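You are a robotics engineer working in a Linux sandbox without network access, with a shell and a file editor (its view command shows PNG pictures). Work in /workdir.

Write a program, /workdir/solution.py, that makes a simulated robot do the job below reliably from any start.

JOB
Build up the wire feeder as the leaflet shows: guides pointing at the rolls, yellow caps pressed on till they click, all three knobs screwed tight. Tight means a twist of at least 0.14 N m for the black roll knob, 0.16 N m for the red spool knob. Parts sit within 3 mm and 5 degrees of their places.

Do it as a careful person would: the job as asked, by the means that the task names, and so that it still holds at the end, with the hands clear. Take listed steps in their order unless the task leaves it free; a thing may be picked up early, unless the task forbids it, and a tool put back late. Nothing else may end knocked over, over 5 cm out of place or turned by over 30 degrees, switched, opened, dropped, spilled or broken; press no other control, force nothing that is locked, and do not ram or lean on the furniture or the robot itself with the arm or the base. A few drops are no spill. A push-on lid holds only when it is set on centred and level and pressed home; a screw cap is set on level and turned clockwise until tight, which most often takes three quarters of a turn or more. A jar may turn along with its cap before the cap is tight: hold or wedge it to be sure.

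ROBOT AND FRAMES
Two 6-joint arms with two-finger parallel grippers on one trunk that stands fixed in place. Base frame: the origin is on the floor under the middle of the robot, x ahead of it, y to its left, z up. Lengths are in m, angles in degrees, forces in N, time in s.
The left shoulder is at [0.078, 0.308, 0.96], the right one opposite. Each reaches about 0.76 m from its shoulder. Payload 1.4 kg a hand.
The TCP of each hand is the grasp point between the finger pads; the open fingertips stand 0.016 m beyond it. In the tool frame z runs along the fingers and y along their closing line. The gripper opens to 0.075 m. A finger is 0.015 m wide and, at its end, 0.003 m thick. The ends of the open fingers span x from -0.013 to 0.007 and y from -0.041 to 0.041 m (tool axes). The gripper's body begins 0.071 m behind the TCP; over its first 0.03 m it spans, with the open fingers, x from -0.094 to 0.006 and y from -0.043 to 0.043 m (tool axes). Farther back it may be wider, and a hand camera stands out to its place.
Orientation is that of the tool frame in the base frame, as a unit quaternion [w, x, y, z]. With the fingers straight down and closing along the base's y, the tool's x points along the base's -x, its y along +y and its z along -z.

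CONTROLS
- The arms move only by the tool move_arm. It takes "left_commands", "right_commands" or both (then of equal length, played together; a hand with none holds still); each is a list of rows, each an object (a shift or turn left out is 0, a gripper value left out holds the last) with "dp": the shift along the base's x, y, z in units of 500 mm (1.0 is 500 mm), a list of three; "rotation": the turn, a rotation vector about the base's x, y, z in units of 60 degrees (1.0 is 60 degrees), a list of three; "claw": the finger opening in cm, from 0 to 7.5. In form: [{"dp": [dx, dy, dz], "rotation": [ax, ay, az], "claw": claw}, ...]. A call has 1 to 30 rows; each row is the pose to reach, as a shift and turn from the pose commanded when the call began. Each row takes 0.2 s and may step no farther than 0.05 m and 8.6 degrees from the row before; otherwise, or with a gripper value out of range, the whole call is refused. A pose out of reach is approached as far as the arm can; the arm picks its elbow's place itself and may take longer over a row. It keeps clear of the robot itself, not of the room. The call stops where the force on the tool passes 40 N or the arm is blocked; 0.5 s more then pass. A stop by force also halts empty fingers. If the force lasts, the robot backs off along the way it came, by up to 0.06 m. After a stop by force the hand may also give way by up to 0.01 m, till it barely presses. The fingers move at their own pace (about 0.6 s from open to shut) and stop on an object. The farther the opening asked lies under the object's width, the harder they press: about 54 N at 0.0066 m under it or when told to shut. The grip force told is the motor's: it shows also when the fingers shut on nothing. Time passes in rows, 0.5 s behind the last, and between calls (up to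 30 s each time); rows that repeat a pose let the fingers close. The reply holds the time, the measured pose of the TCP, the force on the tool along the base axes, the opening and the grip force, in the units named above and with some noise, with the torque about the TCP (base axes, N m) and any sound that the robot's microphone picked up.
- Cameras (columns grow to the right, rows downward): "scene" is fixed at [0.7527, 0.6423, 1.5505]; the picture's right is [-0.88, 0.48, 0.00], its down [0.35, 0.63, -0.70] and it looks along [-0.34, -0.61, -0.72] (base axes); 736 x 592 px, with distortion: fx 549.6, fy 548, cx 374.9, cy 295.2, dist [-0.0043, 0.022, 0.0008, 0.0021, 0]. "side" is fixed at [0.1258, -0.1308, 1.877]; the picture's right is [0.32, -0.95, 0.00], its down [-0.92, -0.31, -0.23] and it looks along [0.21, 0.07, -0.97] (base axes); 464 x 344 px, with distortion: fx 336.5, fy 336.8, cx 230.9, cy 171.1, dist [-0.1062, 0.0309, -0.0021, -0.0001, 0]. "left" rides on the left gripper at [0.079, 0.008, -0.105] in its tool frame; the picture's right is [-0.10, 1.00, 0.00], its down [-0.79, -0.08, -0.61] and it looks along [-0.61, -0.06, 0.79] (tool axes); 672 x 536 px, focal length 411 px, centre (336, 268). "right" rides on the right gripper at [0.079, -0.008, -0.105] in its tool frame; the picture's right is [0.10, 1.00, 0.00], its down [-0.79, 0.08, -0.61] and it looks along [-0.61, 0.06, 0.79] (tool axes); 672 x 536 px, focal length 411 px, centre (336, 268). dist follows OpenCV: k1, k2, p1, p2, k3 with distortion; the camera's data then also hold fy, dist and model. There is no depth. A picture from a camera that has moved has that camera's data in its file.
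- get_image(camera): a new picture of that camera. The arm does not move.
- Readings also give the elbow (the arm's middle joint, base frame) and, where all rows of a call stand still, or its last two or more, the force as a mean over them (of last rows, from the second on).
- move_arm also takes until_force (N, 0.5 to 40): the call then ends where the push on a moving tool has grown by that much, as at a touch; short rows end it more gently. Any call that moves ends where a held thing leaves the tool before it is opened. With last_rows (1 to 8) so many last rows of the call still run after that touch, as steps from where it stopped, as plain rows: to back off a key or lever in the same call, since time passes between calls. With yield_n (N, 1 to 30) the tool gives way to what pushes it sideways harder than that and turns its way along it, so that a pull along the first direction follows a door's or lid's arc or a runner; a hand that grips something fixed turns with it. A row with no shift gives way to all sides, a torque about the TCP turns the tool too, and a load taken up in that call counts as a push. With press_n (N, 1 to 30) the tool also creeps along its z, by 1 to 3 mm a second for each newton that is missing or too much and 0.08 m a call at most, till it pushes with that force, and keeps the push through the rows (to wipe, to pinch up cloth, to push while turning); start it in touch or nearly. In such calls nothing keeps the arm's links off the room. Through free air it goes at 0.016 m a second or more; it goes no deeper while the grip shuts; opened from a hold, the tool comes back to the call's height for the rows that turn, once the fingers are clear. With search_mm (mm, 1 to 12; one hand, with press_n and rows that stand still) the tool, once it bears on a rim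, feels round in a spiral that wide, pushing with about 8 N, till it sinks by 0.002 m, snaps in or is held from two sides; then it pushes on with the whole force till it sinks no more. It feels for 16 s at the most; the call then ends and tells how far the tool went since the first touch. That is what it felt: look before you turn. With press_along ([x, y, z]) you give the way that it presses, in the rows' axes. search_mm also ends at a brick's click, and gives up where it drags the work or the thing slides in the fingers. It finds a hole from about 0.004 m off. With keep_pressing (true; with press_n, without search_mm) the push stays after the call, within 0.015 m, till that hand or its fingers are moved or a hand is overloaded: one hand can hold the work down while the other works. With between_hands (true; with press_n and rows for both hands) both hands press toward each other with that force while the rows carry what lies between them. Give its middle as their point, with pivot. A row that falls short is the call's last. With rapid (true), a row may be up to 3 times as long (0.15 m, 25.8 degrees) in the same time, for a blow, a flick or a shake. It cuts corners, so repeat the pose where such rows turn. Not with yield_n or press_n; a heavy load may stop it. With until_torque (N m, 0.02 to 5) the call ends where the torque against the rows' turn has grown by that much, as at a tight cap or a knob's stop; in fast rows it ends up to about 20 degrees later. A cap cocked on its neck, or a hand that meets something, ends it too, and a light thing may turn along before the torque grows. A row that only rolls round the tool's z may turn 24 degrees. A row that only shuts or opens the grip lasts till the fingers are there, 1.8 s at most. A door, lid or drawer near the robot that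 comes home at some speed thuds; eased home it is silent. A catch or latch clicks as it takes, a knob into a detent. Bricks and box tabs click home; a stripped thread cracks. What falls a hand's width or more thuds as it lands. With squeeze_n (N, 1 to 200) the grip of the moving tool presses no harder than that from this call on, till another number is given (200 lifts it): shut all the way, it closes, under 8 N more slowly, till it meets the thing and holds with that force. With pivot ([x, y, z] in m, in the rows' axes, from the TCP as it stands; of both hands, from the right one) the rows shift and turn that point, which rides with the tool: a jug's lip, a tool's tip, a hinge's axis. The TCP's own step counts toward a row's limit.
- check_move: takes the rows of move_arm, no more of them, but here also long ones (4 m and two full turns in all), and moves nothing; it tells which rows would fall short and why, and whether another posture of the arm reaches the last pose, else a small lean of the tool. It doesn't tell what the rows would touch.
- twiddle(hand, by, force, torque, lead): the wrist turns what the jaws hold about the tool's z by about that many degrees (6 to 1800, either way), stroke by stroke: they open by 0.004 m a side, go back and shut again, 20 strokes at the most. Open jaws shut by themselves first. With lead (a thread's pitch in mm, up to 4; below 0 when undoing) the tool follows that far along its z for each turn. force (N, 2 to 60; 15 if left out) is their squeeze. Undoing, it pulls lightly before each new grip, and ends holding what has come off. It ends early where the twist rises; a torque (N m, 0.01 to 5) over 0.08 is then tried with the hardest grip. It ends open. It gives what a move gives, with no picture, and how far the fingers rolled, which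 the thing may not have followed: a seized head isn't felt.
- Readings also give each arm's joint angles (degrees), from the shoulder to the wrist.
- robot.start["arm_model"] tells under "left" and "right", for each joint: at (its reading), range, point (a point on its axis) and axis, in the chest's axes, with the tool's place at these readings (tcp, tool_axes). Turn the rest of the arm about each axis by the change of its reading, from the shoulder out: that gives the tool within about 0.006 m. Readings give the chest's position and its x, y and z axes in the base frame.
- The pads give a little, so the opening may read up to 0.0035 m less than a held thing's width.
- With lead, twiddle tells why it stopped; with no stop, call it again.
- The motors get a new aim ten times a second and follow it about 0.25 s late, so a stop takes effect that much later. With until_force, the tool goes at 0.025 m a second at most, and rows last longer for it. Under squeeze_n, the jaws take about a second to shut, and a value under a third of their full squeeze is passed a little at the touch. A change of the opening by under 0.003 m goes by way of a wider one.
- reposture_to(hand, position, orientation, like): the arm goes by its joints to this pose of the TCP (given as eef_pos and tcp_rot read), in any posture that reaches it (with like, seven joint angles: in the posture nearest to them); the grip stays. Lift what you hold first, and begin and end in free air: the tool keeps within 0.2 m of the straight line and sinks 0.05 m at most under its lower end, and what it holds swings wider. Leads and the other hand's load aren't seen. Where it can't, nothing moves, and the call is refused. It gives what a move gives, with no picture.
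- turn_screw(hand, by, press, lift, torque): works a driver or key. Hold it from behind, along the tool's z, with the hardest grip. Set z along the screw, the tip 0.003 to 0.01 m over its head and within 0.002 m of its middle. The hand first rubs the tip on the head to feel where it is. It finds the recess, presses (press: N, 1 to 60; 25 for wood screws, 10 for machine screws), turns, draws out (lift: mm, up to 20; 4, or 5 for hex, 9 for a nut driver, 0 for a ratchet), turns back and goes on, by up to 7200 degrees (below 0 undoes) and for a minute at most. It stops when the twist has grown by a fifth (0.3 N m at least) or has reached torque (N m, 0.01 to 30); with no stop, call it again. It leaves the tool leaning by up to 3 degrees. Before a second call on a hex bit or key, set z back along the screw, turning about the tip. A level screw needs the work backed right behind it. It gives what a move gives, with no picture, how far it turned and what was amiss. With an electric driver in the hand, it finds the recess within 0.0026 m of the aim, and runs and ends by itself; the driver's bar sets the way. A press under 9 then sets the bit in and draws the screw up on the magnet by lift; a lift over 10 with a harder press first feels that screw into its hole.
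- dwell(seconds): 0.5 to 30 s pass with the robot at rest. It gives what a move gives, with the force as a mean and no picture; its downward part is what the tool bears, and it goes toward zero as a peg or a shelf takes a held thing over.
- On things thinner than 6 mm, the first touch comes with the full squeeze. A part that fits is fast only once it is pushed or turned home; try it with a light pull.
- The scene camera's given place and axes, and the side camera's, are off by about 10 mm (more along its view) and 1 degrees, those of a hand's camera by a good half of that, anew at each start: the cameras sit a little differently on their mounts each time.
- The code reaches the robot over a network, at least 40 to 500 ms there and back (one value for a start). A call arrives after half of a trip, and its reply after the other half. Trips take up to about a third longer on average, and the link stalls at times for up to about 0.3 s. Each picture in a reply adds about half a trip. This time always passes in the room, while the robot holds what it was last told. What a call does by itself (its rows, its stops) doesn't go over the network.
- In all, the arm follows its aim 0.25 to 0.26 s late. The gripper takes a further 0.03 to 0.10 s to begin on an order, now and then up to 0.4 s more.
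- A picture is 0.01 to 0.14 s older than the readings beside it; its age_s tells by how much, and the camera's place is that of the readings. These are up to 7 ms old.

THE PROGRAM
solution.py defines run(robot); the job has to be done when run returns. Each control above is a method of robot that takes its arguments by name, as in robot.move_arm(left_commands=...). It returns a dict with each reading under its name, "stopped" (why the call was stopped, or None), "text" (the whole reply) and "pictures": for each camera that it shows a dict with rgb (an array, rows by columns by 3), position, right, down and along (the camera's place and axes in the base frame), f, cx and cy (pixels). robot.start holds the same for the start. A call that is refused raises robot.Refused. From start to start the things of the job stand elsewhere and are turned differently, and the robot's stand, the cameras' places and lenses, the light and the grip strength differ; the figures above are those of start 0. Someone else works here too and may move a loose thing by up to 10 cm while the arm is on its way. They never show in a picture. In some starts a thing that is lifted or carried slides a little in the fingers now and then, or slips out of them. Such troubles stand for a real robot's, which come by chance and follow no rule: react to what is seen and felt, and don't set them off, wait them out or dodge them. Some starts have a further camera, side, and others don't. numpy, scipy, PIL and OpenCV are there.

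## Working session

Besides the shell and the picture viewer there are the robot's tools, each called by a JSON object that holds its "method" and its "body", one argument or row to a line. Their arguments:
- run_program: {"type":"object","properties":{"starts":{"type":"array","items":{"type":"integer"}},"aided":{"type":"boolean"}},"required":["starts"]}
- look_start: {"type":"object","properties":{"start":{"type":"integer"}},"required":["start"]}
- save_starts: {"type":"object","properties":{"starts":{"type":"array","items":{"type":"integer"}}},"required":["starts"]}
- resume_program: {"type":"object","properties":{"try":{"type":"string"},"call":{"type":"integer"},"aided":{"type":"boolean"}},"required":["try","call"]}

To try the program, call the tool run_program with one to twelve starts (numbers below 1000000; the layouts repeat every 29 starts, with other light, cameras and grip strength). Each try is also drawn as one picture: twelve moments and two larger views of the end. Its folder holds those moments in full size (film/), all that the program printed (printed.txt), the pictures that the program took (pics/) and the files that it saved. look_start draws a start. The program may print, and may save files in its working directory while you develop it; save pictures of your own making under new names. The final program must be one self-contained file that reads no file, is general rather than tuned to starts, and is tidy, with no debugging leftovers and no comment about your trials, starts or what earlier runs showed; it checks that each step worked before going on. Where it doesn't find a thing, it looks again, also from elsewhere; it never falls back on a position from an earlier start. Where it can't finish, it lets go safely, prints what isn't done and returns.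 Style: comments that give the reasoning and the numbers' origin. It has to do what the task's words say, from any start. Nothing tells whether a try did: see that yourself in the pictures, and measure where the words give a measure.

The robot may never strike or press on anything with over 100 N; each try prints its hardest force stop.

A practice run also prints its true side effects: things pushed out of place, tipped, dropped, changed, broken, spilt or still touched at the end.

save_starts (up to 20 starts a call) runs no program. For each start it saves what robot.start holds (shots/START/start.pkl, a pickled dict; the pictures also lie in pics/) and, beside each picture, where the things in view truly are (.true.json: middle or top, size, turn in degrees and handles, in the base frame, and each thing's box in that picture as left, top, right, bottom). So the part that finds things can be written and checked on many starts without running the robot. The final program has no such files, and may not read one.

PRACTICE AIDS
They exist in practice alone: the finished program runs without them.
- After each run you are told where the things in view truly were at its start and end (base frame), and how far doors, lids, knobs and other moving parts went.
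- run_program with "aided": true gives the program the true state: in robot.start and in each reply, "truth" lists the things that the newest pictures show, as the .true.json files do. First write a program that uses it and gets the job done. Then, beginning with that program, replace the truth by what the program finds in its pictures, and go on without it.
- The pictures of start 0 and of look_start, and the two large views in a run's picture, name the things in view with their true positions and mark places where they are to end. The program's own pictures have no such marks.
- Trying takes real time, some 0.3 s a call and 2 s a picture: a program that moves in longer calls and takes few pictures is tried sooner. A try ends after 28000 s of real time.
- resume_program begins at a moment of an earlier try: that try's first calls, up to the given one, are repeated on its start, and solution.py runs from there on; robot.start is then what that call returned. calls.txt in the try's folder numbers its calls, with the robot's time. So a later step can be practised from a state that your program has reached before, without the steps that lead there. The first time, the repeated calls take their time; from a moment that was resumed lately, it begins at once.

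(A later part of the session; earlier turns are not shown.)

{"method": "run_program", "body": {
  "starts": [2,4,6,9,10,11,14,17,20,22,27,15],
  "aided": true
}}

```text
start 2: the program ran to its end; ended at 1307 s after 505 calls; force stops 0; side effects: none; picture: runs/017_start2/film.png
truly, at the start (base frame, m): white inlet guide middle [0.443, 0.234, 0.756], turned 142.0 degrees; green middle guide middle [0.524, 0.344, 0.756], turned -161.0 degrees; brass outlet guide middle [0.462, -0.302, 0.756], turned 48.0 degrees; brass pinion middle [0.52, -0.366, 0.75], turned 170.0 degrees; grey drive gear middle [0.416, 0.473, 0.75], turned -139.0 degrees; steel feed roll middle [0.642, 0.385, 0.746], turned 18.0 degrees; red pressure arm middle [0.693, 0.307, 0.752], turned 96.0 degrees; grey drive gear middle [0.427, -0.239, 0.75], turned 115.0 degrees; steel feed roll middle [0.538, -0.275, 0.746], turned 143.0 degrees; red pressure arm middle [0.41, -0.125, 0.752], turned 166.0 degrees; blue wire spool middle [0.754, 0.466, 0.762], turned 127.0 degrees; black roll knob middle [0.579, 0.431, 0.751], turned -73.0 degrees; yellow pivot cap middle [0.427, 0.382, 0.748], turned -82.0 degrees; black roll knob middle [0.431, -0.413, 0.751], turned -58.0 degrees; yellow pivot cap middle [0.429, -0.352, 0.748], turned 5.0 degrees; red spool knob middle [0.699, -0.334, 0.75], turned -124.0 degrees
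truly, at the end (base frame, m): white inlet guide middle [0.539, 0.072, 0.798], turned -90.0 degrees; green middle guide middle [0.538, -0.004, 0.798], turned -90.0 degrees; brass outlet guide middle [0.539, -0.081, 0.798], turned -90.0 degrees; brass pinion middle [0.505, -0.004, 0.792], turned -180.0 degrees; grey drive gear middle [0.523, 0.031, 0.792], turned 175.0 degrees; steel feed roll middle [0.523, 0.03, 0.796], turned -35.0 degrees; red pressure arm middle [0.693, 0.307, 0.752], turned 96.0 degrees; grey drive gear middle [0.523, -0.041, 0.792], turned 115.0 degrees; steel feed roll middle [0.523, -0.042, 0.796], turned 175.0 degrees; red pressure arm middle [0.41, -0.125, 0.752], turned 166.0 degrees; blue wire spool middle [0.754, 0.466, 0.762], turned 127.0 degrees; black roll knob middle [0.523, 0.031, 0.813], turned -94.0 degrees; yellow pivot cap middle [0.427, 0.382, 0.748], turned -82.0 degrees; black roll knob middle [0.523, -0.041, 0.813], turned 5.0 degrees; yellow pivot cap middle [0.429, -0.352, 0.748], turned 5.0 degrees; red spool knob middle [0.699, -0.334, 0.75], turned -124.0 degrees
black roll knob: the fingers did not close on the part
black roll knob: the fingers did not close on the part
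black roll knob: the fingers did not close on the part
black roll knob: the fingers did not close on the part
black roll knob: the fingers did not close on the part
black roll knob: the fingers did not close on the part
black roll knob: the fingers did not close on the part
black roll knob: the fingers did not close on the part
Not done: black roll knob, red pressure arm, red pressure arm, yellow pivot cap, yellow pivot cap, blue wire spool, red spool knob
fitted 9 real 1498 cpu 76

start 4: the program ran to its end; ended at 1658 s after 609 calls; force stops 0; side effects: none; picture: runs/017_start4/film.png
truly, at the start (base frame, m): white inlet guide middle [0.476, 0.266, 0.756], turned -168.0 degrees; green middle guide middle [0.441, 0.318, 0.756], turned 123.0 degrees; brass outlet guide middle [0.405, -0.15, 0.756], turned 70.0 degrees; brass pinion middle [0.481, -0.227, 0.75], turned -66.0 degrees; grey drive gear middle [0.421, 0.052, 0.75], turned 10.0 degrees; steel feed roll middle [0.456, 0.38, 0.746], turned 159.0 degrees; red pressure arm middle [0.653, 0.145, 0.752], turned -89.0 degrees; grey drive gear middle [0.455, -0.414, 0.75], turned -95.0 degrees; steel feed roll middle [0.517, -0.29, 0.746], turned -103.0 degrees; red pressure arm middle [0.744, -0.462, 0.752], turned 97.0 degrees; blue wire spool middle [0.699, 0.294, 0.762], turned 168.0 degrees; black roll knob middle [0.573, 0.479, 0.751], turned -136.0 degrees; yellow pivot cap middle [0.457, 0.491, 0.748], turned 126.0 degrees; black roll knob middle [0.662, -0.429, 0.751], turned -176.0 degrees; yellow pivot cap middle [0.52, -0.396, 0.748], turned -155.0 degrees; red spool knob middle [0.578, -0.382, 0.75], turned 18.0 degrees
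truly, at the end (base frame, m): white inlet guide middle [0.538, 0.021, 0.798], turned -90.0 degrees; green middle guide middle [0.538, -0.055, 0.798], turned 91.0 degrees; brass outlet guide middle [0.538, -0.131, 0.798], turned -89.0 degrees; brass pinion middle [0.505, -0.055, 0.792], turned -90.0 degrees; grey drive gear middle [0.523, -0.091, 0.792], turned -22.0 degrees; steel feed roll middle [0.522, -0.091, 0.796], turned 114.0 degrees; red pressure arm middle [0.653, 0.145, 0.752], turned -89.0 degrees; grey drive gear middle [0.523, -0.019, 0.792], turned -68.0 degrees; steel feed roll middle [0.523, -0.019, 0.796], turned -77.0 degrees; red pressure arm middle [0.56, -0.019, 0.794], turned -90.0 degrees; blue wire spool middle [0.699, 0.294, 0.762], turned 168.0 degrees; black roll knob middle [0.523, -0.019, 0.813], turned 179.0 degrees; yellow pivot cap middle [0.457, 0.491, 0.748], turned 126.0 degrees; black roll knob middle [0.523, -0.091, 0.813], turned -131.0 degrees; yellow pivot cap middle [0.52, -0.396, 0.748], turned -155.0 degrees; red spool knob middle [0.578, -0.382, 0.75], turned 18.0 degrees
black roll knob: the fingers did not close on the part
black roll knob: the fingers did not close on the part
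red pressure arm: the arm was stopped on its way
red pressure arm: the part is not found within reach
red pressure arm: the part is not found within reach
red pressure arm: the part is not found within reach
red pressure arm: the part is not found within reach
red pressure arm: the part is not found within reach
red pressure arm: the part is not found within reach
red pressure arm: the part is not found within reach
red pressure arm: the part is not found within reach
Not done: red pressure arm, yellow pivot cap, yellow pivot cap, blue wire spool, red spool knob
fitted 11 real 1971 cpu 155

start 6: the program ran to its end; ended at 962 s after 369 calls; force stops 0; side effects: none; picture: runs/017_start6/film.png
truly, at the start (base frame, m): white inlet guide middle [0.321, 0.357, 0.756], turned -138.0 degrees; green middle guide middle [0.327, 0.461, 0.756], turned -153.0 degrees; brass outlet guide middle [0.309, -0.055, 0.756], turned 168.0 degrees; brass pinion middle [0.534, -0.101, 0.75], turned -122.0 degrees; grey drive gear middle [0.302, 0.084, 0.75], turned -18.0 degrees; steel feed roll middle [0.584, 0.395, 0.746], turned -76.0 degrees; red pressure arm middle [0.482, 0.371, 0.752], turned -61.0 degrees; grey drive gear middle [0.394, -0.243, 0.75], turned 6.0 degrees; steel feed roll middle [0.307, -0.201, 0.746], turned -177.0 degrees; red pressure arm middle [0.32, 0.009, 0.752], turned 23.0 degrees; blue wire spool middle [0.74, 0.432, 0.762], turned -7.0 degrees; black roll knob middle [0.39, 0.45, 0.751], turned 148.0 degrees; yellow pivot cap middle [0.43, 0.61, 0.748], turned -108.0 degrees; black roll knob middle [0.543, -0.235, 0.751], turned -22.0 degrees; yellow pivot cap middle [0.344, -0.322, 0.748], turned 10.0 degrees; red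 spool knob middle [0.514, -0.306, 0.75], turned -158.0 degrees
truly, at the end (base frame, m): white inlet guide middle [0.439, 0.121, 0.798], turned -90.0 degrees; green middle guide middle [0.439, 0.045, 0.798], turned 88.0 degrees; brass outlet guide middle [0.438, -0.031, 0.798], turned -90.0 degrees; brass pinion middle [0.405, 0.045, 0.792], turned -90.0 degrees; grey drive gear middle [0.423, 0.081, 0.792], turned -40.0 degrees; steel feed roll middle [0.423, 0.081, 0.796], turned -120.0 degrees; red pressure arm middle [0.482, 0.371, 0.752], turned -61.0 degrees; grey drive gear middle [0.423, 0.009, 0.792], turned 52.0 degrees; steel feed roll middle [0.423, 0.009, 0.796], turned -132.0 degrees; red pressure arm middle [0.32, 0.009, 0.752], turned 23.0 degrees; blue wire spool middle [0.74, 0.432, 0.762], turned -7.0 degrees; black roll knob middle [0.423, 0.081, 0.813], turned 60.0 degrees; yellow pivot cap middle [0.43, 0.61, 0.748], turned -108.0 degrees; black roll knob middle [0.543, -0.235, 0.751], turned -22.0 degrees; yellow pivot cap middle [0.344, -0.322, 0.748], turned 10.0 degrees; red spool knob middle [0.514, -0.306, 0.75], turned -158.0 degrees
black roll knob: the part has shifted too far in the fingers
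black roll knob: the fingers did not close on the part
black roll knob: the fingers did not close on the part
black roll knob: the fingers did not close on the part
black roll knob: the fingers did not close on the part
black roll knob: the fingers did not close on the part
black roll knob: the fingers did not close on the part
black roll knob: the fingers did not close on the part
Not done: black roll knob, black roll knob, red pressure arm, red pressure arm, yellow pivot cap, yellow pivot cap, blue wire spool, red spool knob
fitted 8 real 1165 cpu 88

start 9: the program ran to its end; ended at 1952 s after 762 calls; force stops 0; side effects: none; picture: runs/017_start9/film.png
truly, at the start (base frame, m): white inlet guide middle [0.491, 0.276, 0.756], turned 95.0 degrees; green middle guide middle [0.36, 0.214, 0.756], turned 113.0 degrees; brass outlet guide middle [0.308, -0.153, 0.756], turned 95.0 degrees; brass pinion middle [0.566, -0.457, 0.75], turned -59.0 degrees; grey drive gear middle [0.312, -0.041, 0.75], turned -72.0 degrees; steel feed roll middle [0.442, 0.339, 0.746], turned 142.0 degrees; red pressure arm middle [0.331, 0.11, 0.752], turned -31.0 degrees; grey drive gear middle [0.59, -0.222, 0.75], turned 89.0 degrees; steel feed roll middle [0.397, -0.354, 0.746], turned 83.0 degrees; red pressure arm middle [0.337, -0.278, 0.752], turned -90.0 degrees; blue wire spool middle [0.566, 0.254, 0.762], turned -180.0 degrees; black roll knob middle [0.361, 0.314, 0.751], turned 116.0 degrees; yellow pivot cap middle [0.395, 0.415, 0.748], turned 106.0 degrees; black roll knob middle [0.526, -0.533, 0.751], turned -101.0 degrees; yellow pivot cap middle [0.453, -0.491, 0.748], turned 26.0 degrees; red spool knob middle [0.684, -0.246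, 0.75], turned 175.0 degrees
truly, at the end (base frame, m): white inlet guide middle [0.439, -0.029, 0.798], turned -88.0 degrees; green middle guide middle [0.439, -0.105, 0.798], turned 90.0 degrees; brass outlet guide middle [0.438, -0.181, 0.798], turned -90.0 degrees; brass pinion middle [0.405, -0.105, 0.792], turned 0.0 degrees; grey drive gear middle [0.423, -0.069, 0.792], turned -28.0 degrees; steel feed roll middle [0.423, -0.14, 0.796], turned 65.0 degrees; red pressure arm middle [0.46, -0.141, 0.794], turned -91.0 degrees; grey drive gear middle [0.423, -0.141, 0.792], turned 98.0 degrees; steel feed roll middle [0.423, -0.069, 0.796], turned 84.0 degrees; red pressure arm middle [0.461, -0.069, 0.794], turned -90.0 degrees; blue wire spool middle [0.471, 0.058, 0.807], turned 180.0 degrees; black roll knob middle [0.423, -0.069, 0.813], turned 87.0 degrees; yellow pivot cap middle [0.472, -0.121, 0.816], turned 49.0 degrees; black roll knob middle [0.423, -0.141, 0.813], turned -34.0 degrees; yellow pivot cap middle [0.472, -0.049, 0.816], turned 85.0 degrees; red spool knob middle [0.471, 0.058, 0.84], turned -136.0 degrees
black roll knob: the fingers did not close on the part
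black roll knob: the fingers did not close on the part
black roll knob: the fingers did not close on the part
black roll knob: the fingers did not close on the part
black roll knob: the fingers did not close on the part
black roll knob: the fingers did not close on the part
black roll knob: the fingers did not close on the part
black roll knob: the fingers did not close on the part
black roll knob: the fingers did not close on the part
red spool knob: the fingers did not close on the part
red spool knob: the fingers did not close on the part
The wire feeder is built up.
fitted 16 real 2233 cpu 121

start 10: the program ran to its end; ended at 1780 s after 685 calls; force stops 0; side effects: wf knob1 on the floor; picture: runs/017_start10/film.png
truly, at the start (base frame, m): white inlet guide middle [0.22, 0.324, 0.756], turned -84.0 degrees; green middle guide middle [0.18, 0.51, 0.756], turned -179.0 degrees; brass outlet guide middle [0.476, 0.144, 0.756], turned -124.0 degrees; brass pinion middle [0.655, 0.213, 0.75], turned 53.0 degrees; grey drive gear middle [0.218, 0.458, 0.75], turned 77.0 degrees; steel feed roll middle [0.261, 0.588, 0.746], turned 25.0 degrees; red pressure arm middle [0.381, 0.578, 0.752], turned 114.0 degrees; grey drive gear middle [0.498, 0.475, 0.75], turned -153.0 degrees; steel feed roll middle [0.724, 0.256, 0.746], turned -122.0 degrees; red pressure arm middle [0.595, 0.115, 0.752], turned -103.0 degrees; blue wire spool middle [0.205, 0.737, 0.762], turned -155.0 degrees; black roll knob middle [0.098, 0.462, 0.751], turned 17.0 degrees; yellow pivot cap middle [0.066, 0.609, 0.748], turned -132.0 degrees; black roll knob middle [0.681, 0.141, 0.751], turned 29.0 degrees; yellow pivot cap middle [0.525, 0.049, 0.748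], turned -86.0 degrees; red spool knob middle [0.726, 0.062, 0.75], turned -115.0 degrees
truly, at the end (base frame, m): white inlet guide middle [0.22, 0.324, 0.756], turned -84.0 degrees; green middle guide middle [0.467, 0.319, 0.794], turned 135.0 degrees; brass outlet guide middle [0.515, 0.253, 0.802], turned -46.0 degrees; brass pinion middle [0.431, 0.283, 0.792], turned 45.0 degrees; grey drive gear middle [0.418, 0.321, 0.792], turned 15.0 degrees; steel feed roll middle [0.418, 0.321, 0.796], turned -36.0 degrees; red pressure arm middle [0.381, 0.578, 0.752], turned 114.0 degrees; grey drive gear middle [0.469, 0.27, 0.792], turned 147.0 degrees; steel feed roll middle [0.352, 0.22, 0.746], turned 153.0 degrees; red pressure arm middle [0.526, 0.12, 0.752], turned -120.0 degrees; blue wire spool middle [0.205, 0.737, 0.762], turned -155.0 degrees; black roll knob middle [0.098, 0.462, 0.751], turned 17.0 degrees; yellow pivot cap middle [0.066, 0.609, 0.748], turned -132.0 degrees; black roll knob middle [0.355, -0.312, 0.011], turned 67.0 degrees; yellow pivot cap middle [0.525, 0.049, 0.748], turned -86.0 degrees; red spool knob middle [0.726, 0.062, 0.75], turned -115.0 degrees
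white inlet guide: the part is not found within reach
white inlet guide: the arm was stopped on its way
white inlet guide: the arm was stopped on its way
white inlet guide: the part is not found within reach
white inlet guide: the part is not found within reach
steel feed roll: the part is not found within reach
steel feed roll: the arm was stopped on its way
steel feed roll: the arm was stopped on its way
steel feed roll: the part is not found within reach
steel feed roll: the part is not found within reach
steel feed roll: the part does not find its seat
black roll knob: the part is not found within reach
black roll knob: the part is not found within reach
black roll knob: the part is not found within reach
black roll knob: the part is not found within reach
black roll knob: the part is not found within reach
black roll knob: the part is not found within reach
black roll knob: the part is not found within reach
black roll knob: the part is not found within reach
Not done: black roll knob, black roll knob, red pressure arm, red pressure arm, yellow pivot cap, yellow pivot cap, blue wire spool, red spool knob
fitted 8 real 2278 cpu 402

start 11: the program ran to its end; ended at 1294 s after 465 calls; force stops 0; side effects: none; picture: runs/017_start11/film.png
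truly, at the start (base frame, m): white inlet guide middle [0.335, 0.216, 0.756], turned 38.0 degrees; green middle guide middle [0.475, 0.332, 0.756], turned 84.0 degrees; brass outlet guide middle [0.351, -0.146, 0.756], turned 126.0 degrees; brass pinion middle [0.334, -0.034, 0.75], turned 176.0 degrees; grey drive gear middle [0.292, 0.127, 0.75], turned 51.0 degrees; steel feed roll middle [0.425, 0.312, 0.746], turned -73.0 degrees; red pressure arm middle [0.554, 0.304, 0.752], turned 61.0 degrees; grey drive gear middle [0.595, -0.028, 0.75], turned 129.0 degrees; steel feed roll middle [0.386, -0.327, 0.746], turned 48.0 degrees; red pressure arm middle [0.345, -0.236, 0.752], turned 48.0 degrees; blue wire spool middle [0.586, 0.48, 0.762], turned 125.0 degrees; black roll knob middle [0.361, 0.417, 0.751], turned 28.0 degrees; yellow pivot cap middle [0.412, 0.457, 0.748], turned -173.0 degrees; black roll knob middle [0.462, -0.274, 0.751], turned 57.0 degrees; yellow pivot cap middle [0.313, -0.38, 0.748], turned 175.0 degrees; red spool knob middle [0.552, -0.309, 0.75], turned -164.0 degrees
truly, at the end (base frame, m): white inlet guide middle [0.439, 0.071, 0.798], turned -90.0 degrees; green middle guide middle [0.438, -0.005, 0.798], turned 90.0 degrees; brass outlet guide middle [0.438, -0.084, 0.8], turned -90.0 degrees; brass pinion middle [0.405, -0.005, 0.792], turned -179.0 degrees; grey drive gear middle [0.423, 0.031, 0.792], turned 20.0 degrees; steel feed roll middle [0.423, 0.032, 0.796], turned -134.0 degrees; red pressure arm middle [0.554, 0.304, 0.752], turned 61.0 degrees; grey drive gear middle [0.423, -0.041, 0.792], turned 110.0 degrees; steel feed roll middle [0.423, -0.041, 0.796], turned 63.0 degrees; red pressure arm middle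 [0.345, -0.236, 0.752], turned 48.0 degrees; blue wire spool middle [0.586, 0.48, 0.762], turned 125.0 degrees; black roll knob middle [0.423, 0.031, 0.813], turned -38.0 degrees; yellow pivot cap middle [0.412, 0.457, 0.748], turned -173.0 degrees; black roll knob middle [0.462, -0.274, 0.751], turned 57.0 degrees; yellow pivot cap middle [0.313, -0.38, 0.748], turned 175.0 degrees; red spool knob middle [0.552, -0.309, 0.75], turned -164.0 degrees
brass pinion: the arm was stopped on its way
black roll knob: the fingers did not close on the part
black roll knob: the fingers did not close on the part
black roll knob: the fingers did not close on the part
black roll knob: the fingers did not close on the part
black roll knob: the fingers did not close on the part
black roll knob: the fingers did not close on the part
black roll knob: the fingers did not close on the part
black roll knob: the fingers did not close on the part
Not done: black roll knob, black roll knob, red pressure arm, red pressure arm, yellow pivot cap, yellow pivot cap, blue wire spool, red spool knob
fitted 8 real 1470 cpu 103

start 14: the program ran to its end; ended at 2260 s after 866 calls; force stops 0; side effects: none; picture: runs/017_start14/film.png
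truly, at the start (base frame, m): white inlet guide middle [0.466, 0.317, 0.756], turned -95.0 degrees; green middle guide middle [0.563, 0.375, 0.756], turned -155.0 degrees; brass outlet guide middle [0.408, -0.264, 0.756], turned 140.0 degrees; brass pinion middle [0.417, -0.125, 0.75], turned 77.0 degrees; grey drive gear middle [0.419, 0.08, 0.75], turned -147.0 degrees; steel feed roll middle [0.657, 0.247, 0.746], turned -81.0 degrees; red pressure arm middle [0.584, 0.252, 0.752], turned 7.0 degrees; grey drive gear middle [0.433, -0.044, 0.75], turned 108.0 degrees; steel feed roll middle [0.659, -0.289, 0.746], turned 16.0 degrees; red pressure arm middle [0.594, -0.286, 0.752], turned 94.0 degrees; blue wire spool middle [0.683, 0.356, 0.762], turned -5.0 degrees; black roll knob middle [0.525, 0.447, 0.751], turned -95.0 degrees; yellow pivot cap middle [0.432, 0.366, 0.748], turned 165.0 degrees; black roll knob middle [0.581, -0.37, 0.751], turned 94.0 degrees; yellow pivot cap middle [0.531, -0.309, 0.748], turned 99.0 degrees; red spool knob middle [0.775, -0.385, 0.75], turned -152.0 degrees
truly, at the end (base frame, m): white inlet guide middle [0.539, 0.021, 0.798], turned -89.0 degrees; green middle guide middle [0.538, -0.055, 0.798], turned -89.0 degrees; brass outlet guide middle [0.539, -0.131, 0.798], turned -91.0 degrees; brass pinion middle [0.505, -0.055, 0.792], turned 90.0 degrees; grey drive gear middle [0.523, -0.019, 0.792], turned -147.0 degrees; steel feed roll middle [0.522, -0.019, 0.796], turned -96.0 degrees; red pressure arm middle [0.561, -0.019, 0.794], turned -90.0 degrees; grey drive gear middle [0.523, -0.091, 0.792], turned 116.0 degrees; steel feed roll middle [0.522, -0.091, 0.796], turned 58.0 degrees; red pressure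 arm middle [0.56, -0.091, 0.794], turned -90.0 degrees; blue wire spool middle [0.571, 0.108, 0.807], turned -130.0 degrees; black roll knob middle [0.523, -0.019, 0.813], turned -131.0 degrees; yellow pivot cap middle [0.572, 0.001, 0.816], turned 120.0 degrees; black roll knob middle [0.523, -0.091, 0.813], turned 139.0 degrees; yellow pivot cap middle [0.572, -0.071, 0.816], turned 137.0 degrees; red spool knob middle [0.571, 0.108, 0.84], turned -62.0 degrees
black roll knob: the fingers did not close on the part
black roll knob: the fingers did not close on the part
black roll knob: the arm was stopped on its way
black roll knob: the fingers did not close on the part
black roll knob: the arm was stopped on its way
black roll knob: the fingers did not close on the part
blue wire spool: the part does not come up
blue wire spool: the part is not found within reach
blue wire spool: the part does not come up
blue wire spool: the part does not come up
The wire feeder is built up.
fitted 16 real 2507 cpu 177

start 17: the program ran to its end; ended at 534 s after 228 calls; force stops 0; side effects: none; picture: runs/017_start17/film.png
truly, at the start (base frame, m): white inlet guide middle [0.383, -0.002, 0.756], turned -98.0 degrees; green middle guide middle [0.385, 0.118, 0.756], turned -71.0 degrees; brass outlet guide middle [0.413, -0.335, 0.756], turned -144.0 degrees; brass pinion middle [0.493, -0.314, 0.75], turned 67.0 degrees; grey drive gear middle [0.672, -0.081, 0.75], turned 28.0 degrees; steel feed roll middle [0.433, 0.183, 0.746], turned 48.0 degrees; red pressure arm middle [0.477, 0.42, 0.752], turned -134.0 degrees; grey drive gear middle [0.668, -0.437, 0.75], turned -139.0 degrees; steel feed roll middle [0.484, -0.388, 0.746], turned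 105.0 degrees; red pressure arm middle [0.377, -0.247, 0.752], turned -25.0 degrees; blue wire spool middle [0.539, 0.197, 0.762], turned 78.0 degrees; black roll knob middle [0.412, 0.307, 0.751], turned -69.0 degrees; yellow pivot cap middle [0.364, 0.189, 0.748], turned 43.0 degrees; black roll knob middle [0.455, -0.527, 0.751], turned 89.0 degrees; yellow pivot cap middle [0.536, -0.522, 0.748], turned -166.0 degrees; red spool knob middle [0.424, -0.422, 0.75], turned 58.0 degrees
truly, at the end (base frame, m): white inlet guide middle [0.488, -0.079, 0.798], turned -90.0 degrees; green middle guide middle [0.488, -0.155, 0.798], turned -90.0 degrees; brass outlet guide middle [0.489, -0.23, 0.798], turned -90.0 degrees; brass pinion middle [0.455, -0.155, 0.792], turned 90.0 degrees; grey drive gear middle [0.602, -0.135, 0.75], turned 30.0 degrees; steel feed roll middle [0.433, 0.183, 0.746], turned 48.0 degrees; red pressure arm middle [0.477, 0.42, 0.752], turned -134.0 degrees; grey drive gear middle [0.473, -0.119, 0.792], turned -109.0 degrees; steel feed roll middle [0.484, -0.388, 0.746], turned 105.0 degrees; red pressure arm middle [0.377, -0.247, 0.752], turned -25.0 degrees; blue wire spool middle [0.539, 0.197, 0.762], turned 78.0 degrees; black roll knob middle [0.412, 0.307, 0.751], turned -69.0 degrees; yellow pivot cap middle [0.364, 0.189, 0.748], turned 43.0 degrees; black roll knob middle [0.455, -0.527, 0.751], turned 89.0 degrees; yellow pivot cap middle [0.536, -0.522, 0.748], turned -166.0 degrees; red spool knob middle [0.424, -0.422, 0.75], turned 58.0 degrees
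grey drive gear: the part is not found within reach
grey drive gear: the part is not found within reach
grey drive gear: the part is not found within reach
grey drive gear: the part is not found within reach
grey drive gear: the part is not found within reach
grey drive gear: the part is not found within reach
grey drive gear: the part is not found within reach
grey drive gear: the part is not found within reach
Not done: grey drive gear, steel feed roll, steel feed roll, black roll knob, black roll knob, red pressure arm, red pressure arm, yellow pivot cap, yellow pivot cap, blue wire spool, red spool knob
fitted 5 real 701 cpu 81

start 20: the program ran to its end; ended at 1741 s after 670 calls; force stops 0; side effects: none; picture: runs/017_start20/film.png
truly, at the start (base frame, m): white inlet guide middle [0.423, 0.122, 0.756], turned -60.0 degrees; green middle guide middle [0.477, 0.221, 0.756], turned -176.0 degrees; brass outlet guide middle [0.429, -0.169, 0.756], turned 69.0 degrees; brass pinion middle [0.436, -0.357, 0.75], turned -151.0 degrees; grey drive gear middle [0.602, 0.474, 0.75], turned 85.0 degrees; steel feed roll middle [0.52, 0.292, 0.746], turned -122.0 degrees; red pressure arm middle [0.729, 0.23, 0.752], turned -37.0 degrees; grey drive gear middle [0.625, -0.244, 0.75], turned 147.0 degrees; steel feed roll middle [0.52, -0.359, 0.746], turned 133.0 degrees; red pressure arm middle [0.487, -0.28, 0.752], turned 22.0 degrees; blue wire spool middle [0.625, 0.348, 0.762], turned 110.0 degrees; black roll knob middle [0.414, 0.342, 0.751], turned -104.0 degrees; yellow pivot cap middle [0.502, 0.374, 0.748], turned 107.0 degrees; black roll knob middle [0.581, -0.455, 0.751], turned 105.0 degrees; yellow pivot cap middle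 [0.478, -0.415, 0.748], turned -41.0 degrees; red spool knob middle [0.659, -0.419, 0.75], turned -27.0 degrees
truly, at the end (base frame, m): white inlet guide middle [0.539, 0.021, 0.798], turned -89.0 degrees; green middle guide middle [0.538, -0.055, 0.798], turned -90.0 degrees; brass outlet guide middle [0.538, -0.131, 0.798], turned -89.0 degrees; brass pinion middle [0.505, -0.054, 0.792], turned 180.0 degrees; grey drive gear middle [0.523, -0.019, 0.792], turned 38.0 degrees; steel feed roll middle [0.522, -0.09, 0.796], turned -130.0 degrees; red pressure arm middle [0.646, 0.262, 0.752], turned -38.0 degrees; grey drive gear middle [0.523, -0.091, 0.792], turned 169.0 degrees; steel feed roll middle [0.522, -0.019, 0.796], turned 168.0 degrees; red pressure arm middle [0.561, -0.019, 0.794], turned -90.0 degrees; blue wire spool middle [0.625, 0.348, 0.762], turned 110.0 degrees; black roll knob middle [0.523, -0.091, 0.813], turned -136.0 degrees; yellow pivot cap middle [0.502, 0.374, 0.748], turned 107.0 degrees; black roll knob middle [0.523, -0.019, 0.813], turned 163.0 degrees; yellow pivot cap middle [0.478, -0.415, 0.748], turned -41.0 degrees; red spool knob middle [0.659, -0.419, 0.75], turned -27.0 degrees
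black roll knob: the fingers did not close on the part
black roll knob: the fingers did not close on the part
red pressure arm: the part is not found within reach
red pressure arm: the part is not found within reach
red pressure arm: the part is not found within reach
red pressure arm: the part is not found within reach
red pressure arm: the part is not found within reach
red pressure arm: the part is not found within reach
red pressure arm: the part is not found within reach
red pressure arm: the part is not found within reach
Not done: red pressure arm, yellow pivot cap, yellow pivot cap, blue wire spool, red spool knob
fitted 11 real 2002 cpu 174

start 22: the program ran to its end; ended at 2629 s after 897 calls; force stops 0; side effects: none; picture: runs/017_start22/film.png
truly, at the start (base frame, m): white inlet guide middle [0.374, 0.273, 0.756], turned -9.0 degrees; green middle guide middle [0.433, 0.346, 0.756], turned -132.0 degrees; brass outlet guide middle [0.354, -0.12, 0.756], turned -97.0 degrees; brass pinion middle [0.576, -0.173, 0.75], turned -100.0 degrees; grey drive gear middle [0.384, 0.209, 0.75], turned 80.0 degrees; steel feed roll middle [0.488, 0.387, 0.746], turned -124.0 degrees; red pressure arm middle [0.561, 0.376, 0.752], turned 48.0 degrees; grey drive gear middle [0.367, 0.038, 0.75], turned -19.0 degrees; steel feed roll middle [0.426, -0.259, 0.746], turned 146.0 degrees; red pressure arm middle [0.622, 0.081, 0.752], turned -43.0 degrees; blue wire spool middle [0.795, 0.378, 0.762], turned -129.0 degrees; black roll knob middle [0.49, 0.502, 0.751], turned -101.0 degrees; yellow pivot cap middle [0.403, 0.453, 0.748], turned 36.0 degrees; black roll knob middle [0.367, -0.4, 0.751], turned 108.0 degrees; yellow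 pivot cap middle [0.401, -0.207, 0.748], turned -158.0 degrees; red spool knob middle [0.504, -0.396, 0.75], turned 29.0 degrees
truly, at the end (base frame, m): white inlet guide middle [0.488, 0.071, 0.798], turned -92.0 degrees; green middle guide middle [0.489, -0.005, 0.798], turned -90.0 degrees; brass outlet guide middle [0.488, -0.081, 0.798], turned -90.0 degrees; brass pinion middle [0.455, -0.005, 0.792], turned -90.0 degrees; grey drive gear middle [0.473, -0.041, 0.792], turned 67.0 degrees; steel feed roll middle [0.474, 0.031, 0.796], turned 166.0 degrees; red pressure arm middle [0.511, 0.031, 0.794], turned -90.0 degrees; grey drive gear middle [0.473, 0.031, 0.792], turned 7.0 degrees; steel feed roll middle [0.472, -0.041, 0.796], turned 147.0 degrees; red pressure arm middle [0.51, -0.041, 0.794], turned -90.0 degrees; blue wire spool middle [0.674, 0.373, 0.762], turned -127.0 degrees; black roll knob middle [0.473, 0.031, 0.813], turned -148.0 degrees; yellow pivot cap middle [0.522, 0.051, 0.816], turned -22.0 degrees; black roll knob middle [0.473, -0.041, 0.813], turned 168.0 degrees; yellow pivot cap middle [0.522, -0.021, 0.816], turned -170.0 degrees; red spool knob middle [0.504, -0.396, 0.75], turned 29.0 degrees
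brass outlet guide: the arm was stopped on its way
black roll knob: the fingers did not close on the part
black roll knob: the fingers did not close on the part
black roll knob: the fingers did not close on the part
black roll knob: the fingers did not close on the part
black roll knob: the fingers did not close on the part
black roll knob: the fingers did not close on the part
red pressure arm: the fingers did not close on the part
blue wire spool: the part does not come up
blue wire spool: the part does not come up
blue wire spool: the part is not found within reach
blue wire spool: the part does not come up
blue wire spool: the part does not come up
blue wire spool: the part does not come up
blue wire spool: the part does not come up
blue wire spool: the part does not come up
Not done: blue wire spool, red spool knob
fitted 14 real 2858 cpu 230

start 27: the program ran to its end; ended at 1087 s after 405 calls; force stops 0; side effects: none; picture: runs/017_start27/film.png
truly, at the start (base frame, m): white inlet guide middle [0.464, 0.136, 0.756], turned -138.0 degrees; green middle guide middle [0.405, 0.089, 0.756], turned -25.0 degrees; brass outlet guide middle [0.412, -0.207, 0.756], turned -72.0 degrees; brass pinion middle [0.391, -0.418, 0.75], turned -88.0 degrees; grey drive gear middle [0.409, 0.014, 0.75], turned 124.0 degrees; steel feed roll middle [0.556, 0.21, 0.746], turned -156.0 degrees; red pressure arm middle [0.644, 0.135, 0.752], turned 52.0 degrees; grey drive gear middle [0.522, -0.315, 0.75], turned -26.0 degrees; steel feed roll middle [0.468, -0.472, 0.746], turned 40.0 degrees; red pressure arm middle [0.619, -0.354, 0.752], turned 18.0 degrees; blue wire spool middle [0.747, 0.267, 0.762], turned 66.0 degrees; black roll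 knob middle [0.483, 0.239, 0.751], turned -31.0 degrees; yellow pivot cap middle [0.585, 0.31, 0.748], turned 152.0 degrees; black roll knob middle [0.499, -0.541, 0.751], turned -97.0 degrees; yellow pivot cap middle [0.481, -0.394, 0.748], turned 122.0 degrees; red spool knob middle [0.732, -0.472, 0.75], turned 108.0 degrees
truly, at the end (base frame, m): white inlet guide middle [0.539, -0.079, 0.798], turned -89.0 degrees; green middle guide middle [0.539, -0.155, 0.798], turned -90.0 degrees; brass outlet guide middle [0.539, -0.231, 0.798], turned -90.0 degrees; brass pinion middle [0.505, -0.155, 0.792], turned -90.0 degrees; grey drive gear middle [0.523, -0.119, 0.792], turned 78.0 degrees; steel feed roll middle [0.524, -0.191, 0.796], turned 144.0 degrees; red pressure arm middle [0.644, 0.135, 0.752], turned 52.0 degrees; grey drive gear middle [0.523, -0.191, 0.792], turned -9.0 degrees; steel feed roll middle [0.523, -0.119, 0.796], turned 65.0 degrees; red pressure arm middle [0.619, -0.354, 0.752], turned 18.0 degrees; blue wire spool middle [0.747, 0.267, 0.762], turned 66.0 degrees; black roll knob middle [0.483, 0.239, 0.751], turned -31.0 degrees; yellow pivot cap middle [0.585, 0.31, 0.748], turned 152.0 degrees; black roll knob middle [0.523, -0.119, 0.813], turned -59.0 degrees; yellow pivot cap middle [0.481, -0.394, 0.748], turned 122.0 degrees; red spool knob middle [0.732, -0.472, 0.75], turned 108.0 degrees
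black roll knob: the fingers did not close on the part
black roll knob: the fingers did not close on the part
black roll knob: the fingers did not close on the part
black roll knob: the fingers did not close on the part
black roll knob: the fingers did not close on the part
black roll knob: the fingers did not close on the part
black roll knob: the fingers did not close on the part
black roll knob: the fingers did not close on the part
Not done: black roll knob, black roll knob, red pressure arm, red pressure arm, yellow pivot cap, yellow pivot cap, blue wire spool, red spool knob
fitted 8 real 1308 cpu 85

start 15: the program ran to its end; ended at 1336 s after 490 calls; force stops 0; side effects: none; picture: runs/017_start15/film.png
truly, at the start (base frame, m): white inlet guide middle [0.48, 0.307, 0.756], turned 124.0 degrees; green middle guide middle [0.363, 0.225, 0.756], turned -135.0 degrees; brass outlet guide middle [0.394, -0.227, 0.756], turned -35.0 degrees; brass pinion middle [0.369, -0.046, 0.75], turned 53.0 degrees; grey drive gear middle [0.632, 0.012, 0.75], turned -83.0 degrees; steel feed roll middle [0.613, 0.295, 0.746], turned -88.0 degrees; red pressure arm middle [0.476, 0.231, 0.752], turned 172.0 degrees; grey drive gear middle [0.637, -0.071, 0.75], turned -14.0 degrees; steel feed roll middle [0.393, -0.284, 0.746], turned -95.0 degrees; red pressure arm middle [0.433, -0.399, 0.752], turned -117.0 degrees; blue wire spool middle [0.605, 0.426, 0.762], turned -172.0 degrees; black roll knob middle [0.503, 0.369, 0.751], turned 147.0 degrees; yellow pivot cap middle [0.386, 0.402, 0.748], turned -21.0 degrees; black roll knob middle [0.602, -0.362, 0.751], turned -150.0 degrees; yellow pivot cap middle [0.502, -0.437, 0.748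], turned 117.0 degrees; red spool knob middle [0.537, -0.301, 0.75], turned 126.0 degrees
truly, at the end (base frame, m): white inlet guide middle [0.489, 0.021, 0.798], turned -90.0 degrees; green middle guide middle [0.489, -0.055, 0.798], turned -88.0 degrees; brass outlet guide middle [0.489, -0.13, 0.798], turned -90.0 degrees; brass pinion middle [0.455, -0.055, 0.792], turned 1.0 degrees; grey drive gear middle [0.473, -0.091, 0.792], turned -102.0 degrees; steel feed roll middle [0.473, -0.091, 0.796], turned -106.0 degrees; red pressure arm middle [0.476, 0.231, 0.752], turned 172.0 degrees; grey drive gear middle [0.473, -0.019, 0.792], turned -38.0 degrees; steel feed roll middle [0.473, -0.018, 0.796], turned -95.0 degrees; red pressure arm middle [0.433, -0.399, 0.752], turned -117.0 degrees; blue wire spool middle [0.605, 0.426, 0.762], turned -172.0 degrees; black roll knob middle [0.473, -0.019, 0.813], turned 105.0 degrees; yellow pivot cap middle [0.386, 0.402, 0.748], turned -21.0 degrees; black roll knob middle [0.602, -0.362, 0.751], turned -150.0 degrees; yellow pivot cap middle [0.502, -0.437, 0.748], turned 117.0 degrees; red spool knob middle [0.537, -0.301, 0.75], turned 126.0 degrees
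grey drive gear: the part is not found within reach
grey drive gear: the part is not found within reach
grey drive gear: the part is not found within reach
black roll knob: the fingers did not close on the part
black roll knob: the fingers did not close on the part
black roll knob: the fingers did not close on the part
black roll knob: the fingers did not close on the part
black roll knob: the fingers did not close on the part
black roll knob: the fingers did not close on the part
black roll knob: the fingers did not close on the part
black roll knob: the fingers did not close on the part
Not done: black roll knob, black roll knob, red pressure arm, red pressure arm, yellow pivot cap, yellow pivot cap, blue wire spool, red spool knob
fitted 8 real 1512 cpu 119
```

```bash
cd /workdir/runs; grep -n -B14 -A6 "did not close" 017_start27/out.txt | head -90 | cut -c1-200
```

```text
164-533s c212 p60 align 0.90 597 [0.3 -1.1 0.7]
165-533s c212 p60 rim 0.73 [-0.6 -0.2 0.7]
166-536s c213 p60 peck [0.1 -0.5 -2.6 0.6 0.5 -0.2] F [-3.5 -1.7 1.8] tz 0.00 lead [0.0 2.0 -0.0 0.2 0.1 0.0] true z28 y-59 t0 [0.0 0.0]
167-538s c214 p60 pressed [-0.6 -1.1 8.7 0.7 0.3 -0.4] F [0.8 0.0 8.4] tz 0.04 lead [0.1 3.1 1.8 0.2 -0.2 0.0] true z28 y-59 t0
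168-541s c215 p60 first turn [-0.7 0.4 8.9 1.0 -0.5 -59.2] F [-9.3 -3.9 1.7] tz 0.04 lead [0.0 1.6 0.2 0.1 -0.9 -1.9] true z28 y-118 t0
169-546s c219 p61 align 0.88 501 [-0.1 1.5 0.3]
170-546s c219 p61 on seat 0.69 138 [-0.4 -0.5 8.7 0.2 -0.1 -2.5]
171-546s c219 p61 turning right 29 10
172-557s c222 p62 align 0.83 564 [1.5 -0.9 0.0]
173-557s c222 p62 settle [2.0 -2.3 -5.3 0.2 0.3 -0.2]
174-559s c223 p62 settle [0.7 -1.0 -1.4 -0.3 -0.6 -0.1]
175-562s c224 p62 settle [0.4 -1.9 -2.6 0.5 -0.3 0.2]
176-572s c226 p62 turned z27 y47 t0 0.54 True 0.09 25.50 [0.7 -1.6 18.1]
177-580s c229 p62 settle [2.5 -0.7 -1.0 0.1 0.3 -0.2]
178:black roll knob: the fingers did not close on the part
179-590s c235 p63 align 0.83 555 [0.1 0.4 0.1]
180-590s c235 p63 on seat 0.81 136 [-0.0 -0.2 6.3 -1.0 -0.0 -1.1]
181-590s c235 p63 turning right 29 10
182-595s c237 p64 align 0.82 568 [1.3 -0.2 -0.1]
183-595s c237 p64 settle [3.6 -1.2 -3.2 -0.1 0.3 -0.1]
184-598s c238 p64 settle [0.3 0.6 5.2 -1.0 -1.2 -0.0]
--
191-640s c251 p64 settle [2.2 1.1 -0.2 -0.3 0.2 0.3]
192-644s c253 p64 !! move_arm stopped in row 5 (right hand): the torque grew by the amount asked; the commanded pose is now the measured one None 
193-645s c254 p64 turned z26 y-2 t0 1.12 False 0.02 24.80 [1.5 -2.2 18.2]
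194-648s c256 p64 tighten 3.00 2.93 0.09
195-651s c258 p64 settle [2.1 0.9 -0.8 -0.2 0.4 0.2]
196-660s c260 p64 turned z25 y158 t0 1.66 True 0.09 25.30 [-0.1 1.1 18.1]
197-669s c263 p64 settle [1.5 -0.2 0.4 -0.2 0.2 0.3]
198-678s c265 p64 turned z24 y-37 t0 2.20 True 0.09 25.20 [0.2 0.3 16.8]
199-687s c268 p64 settle [2.1 0.9 -0.7 -0.4 0.3 0.1]
200-696s c270 p64 turned z24 y125 t0 2.74 True 0.04 25.20 [0.0 1.4 18.2]
201-705s c273 p64 settle [2.4 -1.9 -2.1 0.2 0.2 -0.0]
202-707s c274 p64 settle [0.8 -0.1 -1.7 -0.2 -0.5 -0.1]
203-716s c276 p64 turned z23 y-69 t0 3.28 True 0.04 25.20 [0.6 -0.6 18.7]
204-725s c279 p64 settle [2.3 1.1 -1.3 -0.4 0.3 -0.1]
205:black roll knob: the fingers did not close on the part
206-735s c285 p65 align 0.87 640 [0.2 -0.2 -0.0]
207-735s c285 p65 on seat 0.73 136 [0.2 -0.1 3.5 -0.1 0.0 -0.4]
208-735s c285 p65 turning right 29 10
209-740s c287 p66 align 0.81 560 [1.0 0.1 0.2]
210-740s c287 p66 settle [-0.3 -0.1 -4.8 -0.3 0.7 -0.3]
211-742s c288 p66 settle [-0.0 -0.1 1.3 -0.8 0.5 -0.4]
212-745s c289 p66 settle [-1.0 0.5 -0.9 -0.1 0.2 0.0]
213-753s c291 p66 turned z22 y94 t0 0.54 True 0.10 24.80 [0.9 -2.6 18.2]
214-763s c294 p66 settle [1.9 -1.2 -2.1 0.1 0.3 -0.0]
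215-771s c296 p66 turned z21 y-101 t0 1.08 True 0.08 25.20 [0.2 0.7 19.6]
216-780s c299 p66 settle [1.9 0.7 -0.8 -0.3 0.1 0.2]
217-789s c301 p66 turned z21 y62 t0 1.62 True 0.05 24.80 [0.2 0.7 18.3]
218-798s c304 p66 settle [-0.4 0.9 0.5 -0.5 0.2 -0.0]
219-806s c306 p66 turned z20 y-59 t0 2.16 True 0.38 25.00 [-0.1 -0.1 17.6]
220-816s c309 p66 settle [0.7 -0.0 -0.7 -0.4 0.1 -0.1]
221-823s c311 p66 !! move_arm stopped in row 23 (right hand): the held thing left the tool; the commanded pose is now the measured one None 
222-824s c312 p66 turned z20 y-59 t0 2.54 False 0.04 0.00 [20.1 -9.3 21.0]
223:black roll knob: the fingers did not close on the part
224-834s c317 p67 align 0.81 742 [0.0 0.1 -0.5]
225-834s c317 p67 on seat 0.79 136 [0.4 -0.5 2.0 0.5 0.3 0.1]
226-834s c317 p67 turning right 29 10
227-844s c320 p68 align 0.82 561 [1.1 -0.3 0.6]
228-844s c320 p68 settle [0.4 -1.9 -3.9 0.2 -0.0 -0.2]
229-846s c321 p68 settle [0.7 -0.9 -1.4 -0.2 -0.1 -0.2]
230-849s c322 p68 settle [1.5 4.5 5.0 -1.0 -0.2 0.4]
231-851s c323 p68 settle [0.8 -0.8 0.3 0.6 -0.2 0.2]
232:black roll knob: the fingers did not close on the part
233-860s c329 p69 align 0.85 640 [-0.1 -0.1 0.1]
234-860s c329 p69 on seat 0.74 136 [0.4 -0.2 2.0 0.0 0.2 0.1]
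235-860s c329 p69 turning right 29 10
236-865s c331 p70 align 0.82 560 [1.4 0.0 0.2]
237-865s c331 p70 settle [-0.0 -0.8 -3.5 -0.3 0.3 -0.2]
238-867s c332 p70 settle [1.5 0.7 2.7 -1.1 0.2 -0.1]
239-869s c333 p70 settle [-0.9 -1.3 -3.2 -0.1 -0.0 -0.3]
240-874s c335 p70 settle [1.1 0.1 -0.6 0.0 0.1 0.2]
241-884s c337 p70 turned z20 y-59 t0 0.54 True 0.35 24.80 [0.1 -0.3 16.7]
242-894s c340 p70 settle [1.6 -0.5 -2.1 0.3 0.2 0.0]
243-905s c342 p70 turned z20 y-59 t0 1.08 True 0.33 24.70 [1.0 -2.2 21.8]
244-915s c345 p70 settle [1.9 0.8 -0.1 -0.4 0.2 0.1]
245-923s c347 p70 turned z20 y-59 t0 1.61 True 0.39 25.00 [-0.5 2.2 18.6]
246-932s c350 p70 settle [1.4 -1.2 -2.6 0.4 0.4 0.0]
247-940s c352 p70 turned z20 y-59 t0 2.15 True 0.34 24.70 [1.3 -2.1 21.5]
248-950s c355 p70 settle [0.3 0.9 -0.5 -0.1 0.2 0.1]
249-959s c357 p70 turned z20 y-59 t0 2.69 True 0.34 25.00 [-0.7 2.6 18.9]
250-968s c360 p70 settle [-0.6 -1.6 -2.9 0.4 0.2 0.1]
251-974s c362 p70 !! move_arm stopped in row 19 (right hand): the held thing left the tool; the commanded pose is now the measured one None 
252-975s c363 p70 turned z20 y-59 t0 2.99 False 0.09 0.00 [21.9 0.8 23.8]
253:black roll knob: the fingers did not close on the part
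254-984s c368 p71 align 0.86 735 [-0.3 -0.1 0.4]
255-984s c368 p71 on seat 0.75 138 [0.2 -0.4 2.0 0.5 0.5 -0.0]
256-984s c368 p71 turning right 29 10
257-992s c370 p72 align 0.83 565 [1.6 -0.3 -0.4]
258-992s c370 p72 settle [1.0 -2.9 -4.5 0.3 0.2 -0.2]
```

```bash
cd /workdir/runs; grep -n -B4 -A1 "was stopped" 017_start*/out.txt | cut -c1-230
```

```text
017_start10/out.txt-12-162s c64 p27 align 0.89 773 [-0.6 0.1 0.0]
017_start10/out.txt-13-162s c64 p27 on seat 0.35 236 [0.2 0.5 3.6 -1.3 0.4 -8.8]
017_start10/out.txt-14-169s c66 p28 move white inlet guide left 14.38 A -160 14.00 [216.0 327.0 755.0] [263.8 238.5 760.3]
017_start10/out.txt-15-176s c67 p28 !! move_arm  None OOR
017_start10/out.txt:16:white inlet guide: the arm was stopped on its way
017_start10/out.txt-17-180s c71 p28 !! move_arm  None OOR
--
017_start10/out.txt-22-191s c76 p30 move white inlet guide left 3.46 A 0 14.00 [398.8 359.7 793.8] [262.6 231.2 736.4]
017_start10/out.txt-23-202s c78 p31 tracked 0.00 0.43
017_start10/out.txt-24-202s c78 p31 move white inlet guide left 15.06 A -155 14.00 [216.0 327.0 755.0] [241.1 529.5 758.3]
017_start10/out.txt-25-209s c79 p31 !! move_arm  None OOR
017_start10/out.txt:26:white inlet guide: the arm was stopped on its way
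017_start10/out.txt-27-215s c83 p31 !! move_arm  None OOR
--
017_start10/out.txt-230-676s c282 p74 move steel feed roll left 7.19 A 52 30.00 [722.7 252.0 742.2] [382.4 173.1 736.5]
017_start10/out.txt-231-690s c284 p75 tracked 0.32 0.66
017_start10/out.txt-232-steel feed roll: the part is not found within reach
017_start10/out.txt-233-698s c288 p75 !! move_arm  None OOR
017_start10/out.txt:234:steel feed roll: the arm was stopped on its way
017_start10/out.txt-235-708s c294 p76 align 0.16 406 [0.2 -1.4 1.0]
--
017_start10/out.txt-237-713s c296 p77 align 0.84 383 [0.8 -0.0 -0.1]
017_start10/out.txt-238-713s c296 p77 on seat 0.46 182 [-0.1 0.1 -0.3 0.2 0.2 1.4]
017_start10/out.txt-239-720s c298 p78 move steel feed roll left 6.67 A 50 30.00 [726.7 250.8 742.1] [410.7 98.3 736.5]
017_start10/out.txt-240-731s c299 p78 !! move_arm  None OOR
017_start10/out.txt:241:steel feed roll: the arm was stopped on its way
017_start10/out.txt-242-742s c305 p79 align 0.41 407 [-3.2 -1.5 -4.6]
--
017_start11/out.txt-66-302s c114 p38 settle [-0.9 -1.7 0.1 -0.3 -0.1 0.3]
017_start11/out.txt-67-306s c115 p38 settle [1.1 -1.3 -0.2 0.2 0.1 0.0]
017_start11/out.txt-68-307s c116 p38 shut 18.50 20.00 [0.3 -0.7 -0.2 0.1 -0.2 0.2]
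017_start11/out.txt-69-312s c118 p38 !! move_arm stopped in row 8 (left hand): the held thing left the tool; the commanded pose is now the measured one None 
017_start11/out.txt:70:brass pinion: the arm was stopped on its way
017_start11/out.txt-71-322s c124 p39 align 0.90 597 [0.5 -0.8 -0.3]
--
017_start14/out.txt-295-1061s c415 p71 settle [-5.5 -5.1 -3.7 1.2 -0.5 -0.3]
017_start14/out.txt-296-1063s c416 p71 settle [-0.9 -0.1 -0.8 0.2 -0.1 -0.3]
017_start14/out.txt-297-black roll knob: the fingers did not close on the part
017_start14/out.txt-298-1073s c421 p71 !! move_arm stopped in row 12 (right hand): the arm was blocked; the commanded pose is now the measured one None 
017_start14/out.txt:299:black roll knob: the arm was stopped on its way
017_start14/out.txt-300-1081s c427 p72 align 0.86 719 [0.8 1.1 0.6]
--
017_start14/out.txt-309-1109s c436 p73 settle [-4.9 -2.6 -1.4 0.7 -0.3 -0.2]
017_start14/out.txt-310-1110s c437 p73 settle [1.0 -1.9 -1.9 0.4 1.2 -0.1]
017_start14/out.txt-311-black roll knob: the fingers did not close on the part
017_start14/out.txt-312-1121s c442 p73 !! move_arm stopped in row 12 (right hand): the arm was blocked; the commanded pose is now the measured one None 
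017_start14/out.txt:313:black roll knob: the arm was stopped on its way
017_start14/out.txt-314-1129s c448 p74 align 0.85 715 [0.4 1.1 0.7]
--
017_start22/out.txt-46-254s c93 p34 settle [-1.7 -1.5 0.3 -0.0 0.7 1.4]
017_start22/out.txt-47-258s c94 p34 settle [0.1 -1.2 0.3 0.1 0.2 0.2]
017_start22/out.txt-48-259s c95 p34 shut 13.10 14.00 [0.7 -1.5 0.7 0.2 0.1 -0.0]
017_start22/out.txt-49-265s c97 p34 !! move_arm stopped in row 10 (right hand): the held thing left the tool; the commanded pose is now the measured one None 
017_start22/out.txt:50:brass outlet guide: the arm was stopped on its way
017_start22/out.txt-51-275s c103 p35 align 0.90 650 [0.5 0.5 0.3]
--
017_start4/out.txt-326-1202s c463 p76 settle [0.4 -0.8 1.7 -0.3 -1.4 0.1]
017_start4/out.txt-327-1205s c464 p76 settle [1.0 -0.6 -0.9 -0.0 -0.4 0.1]
017_start4/out.txt-328-1206s c465 p76 shut 57.50 58.00 [2.3 -0.5 -0.9 -0.2 -0.3 -0.1]
017_start4/out.txt-329-1211s c467 p76 !! move_arm stopped in row 9 (right hand): the held thing left the tool; the commanded pose is now the measured one None 
017_start4/out.txt:330:red pressure arm: the arm was stopped on its way
017_start4/out.txt-331-1220s c473 p77 align 0.85 498 [0.7 -0.2 0.2]
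```

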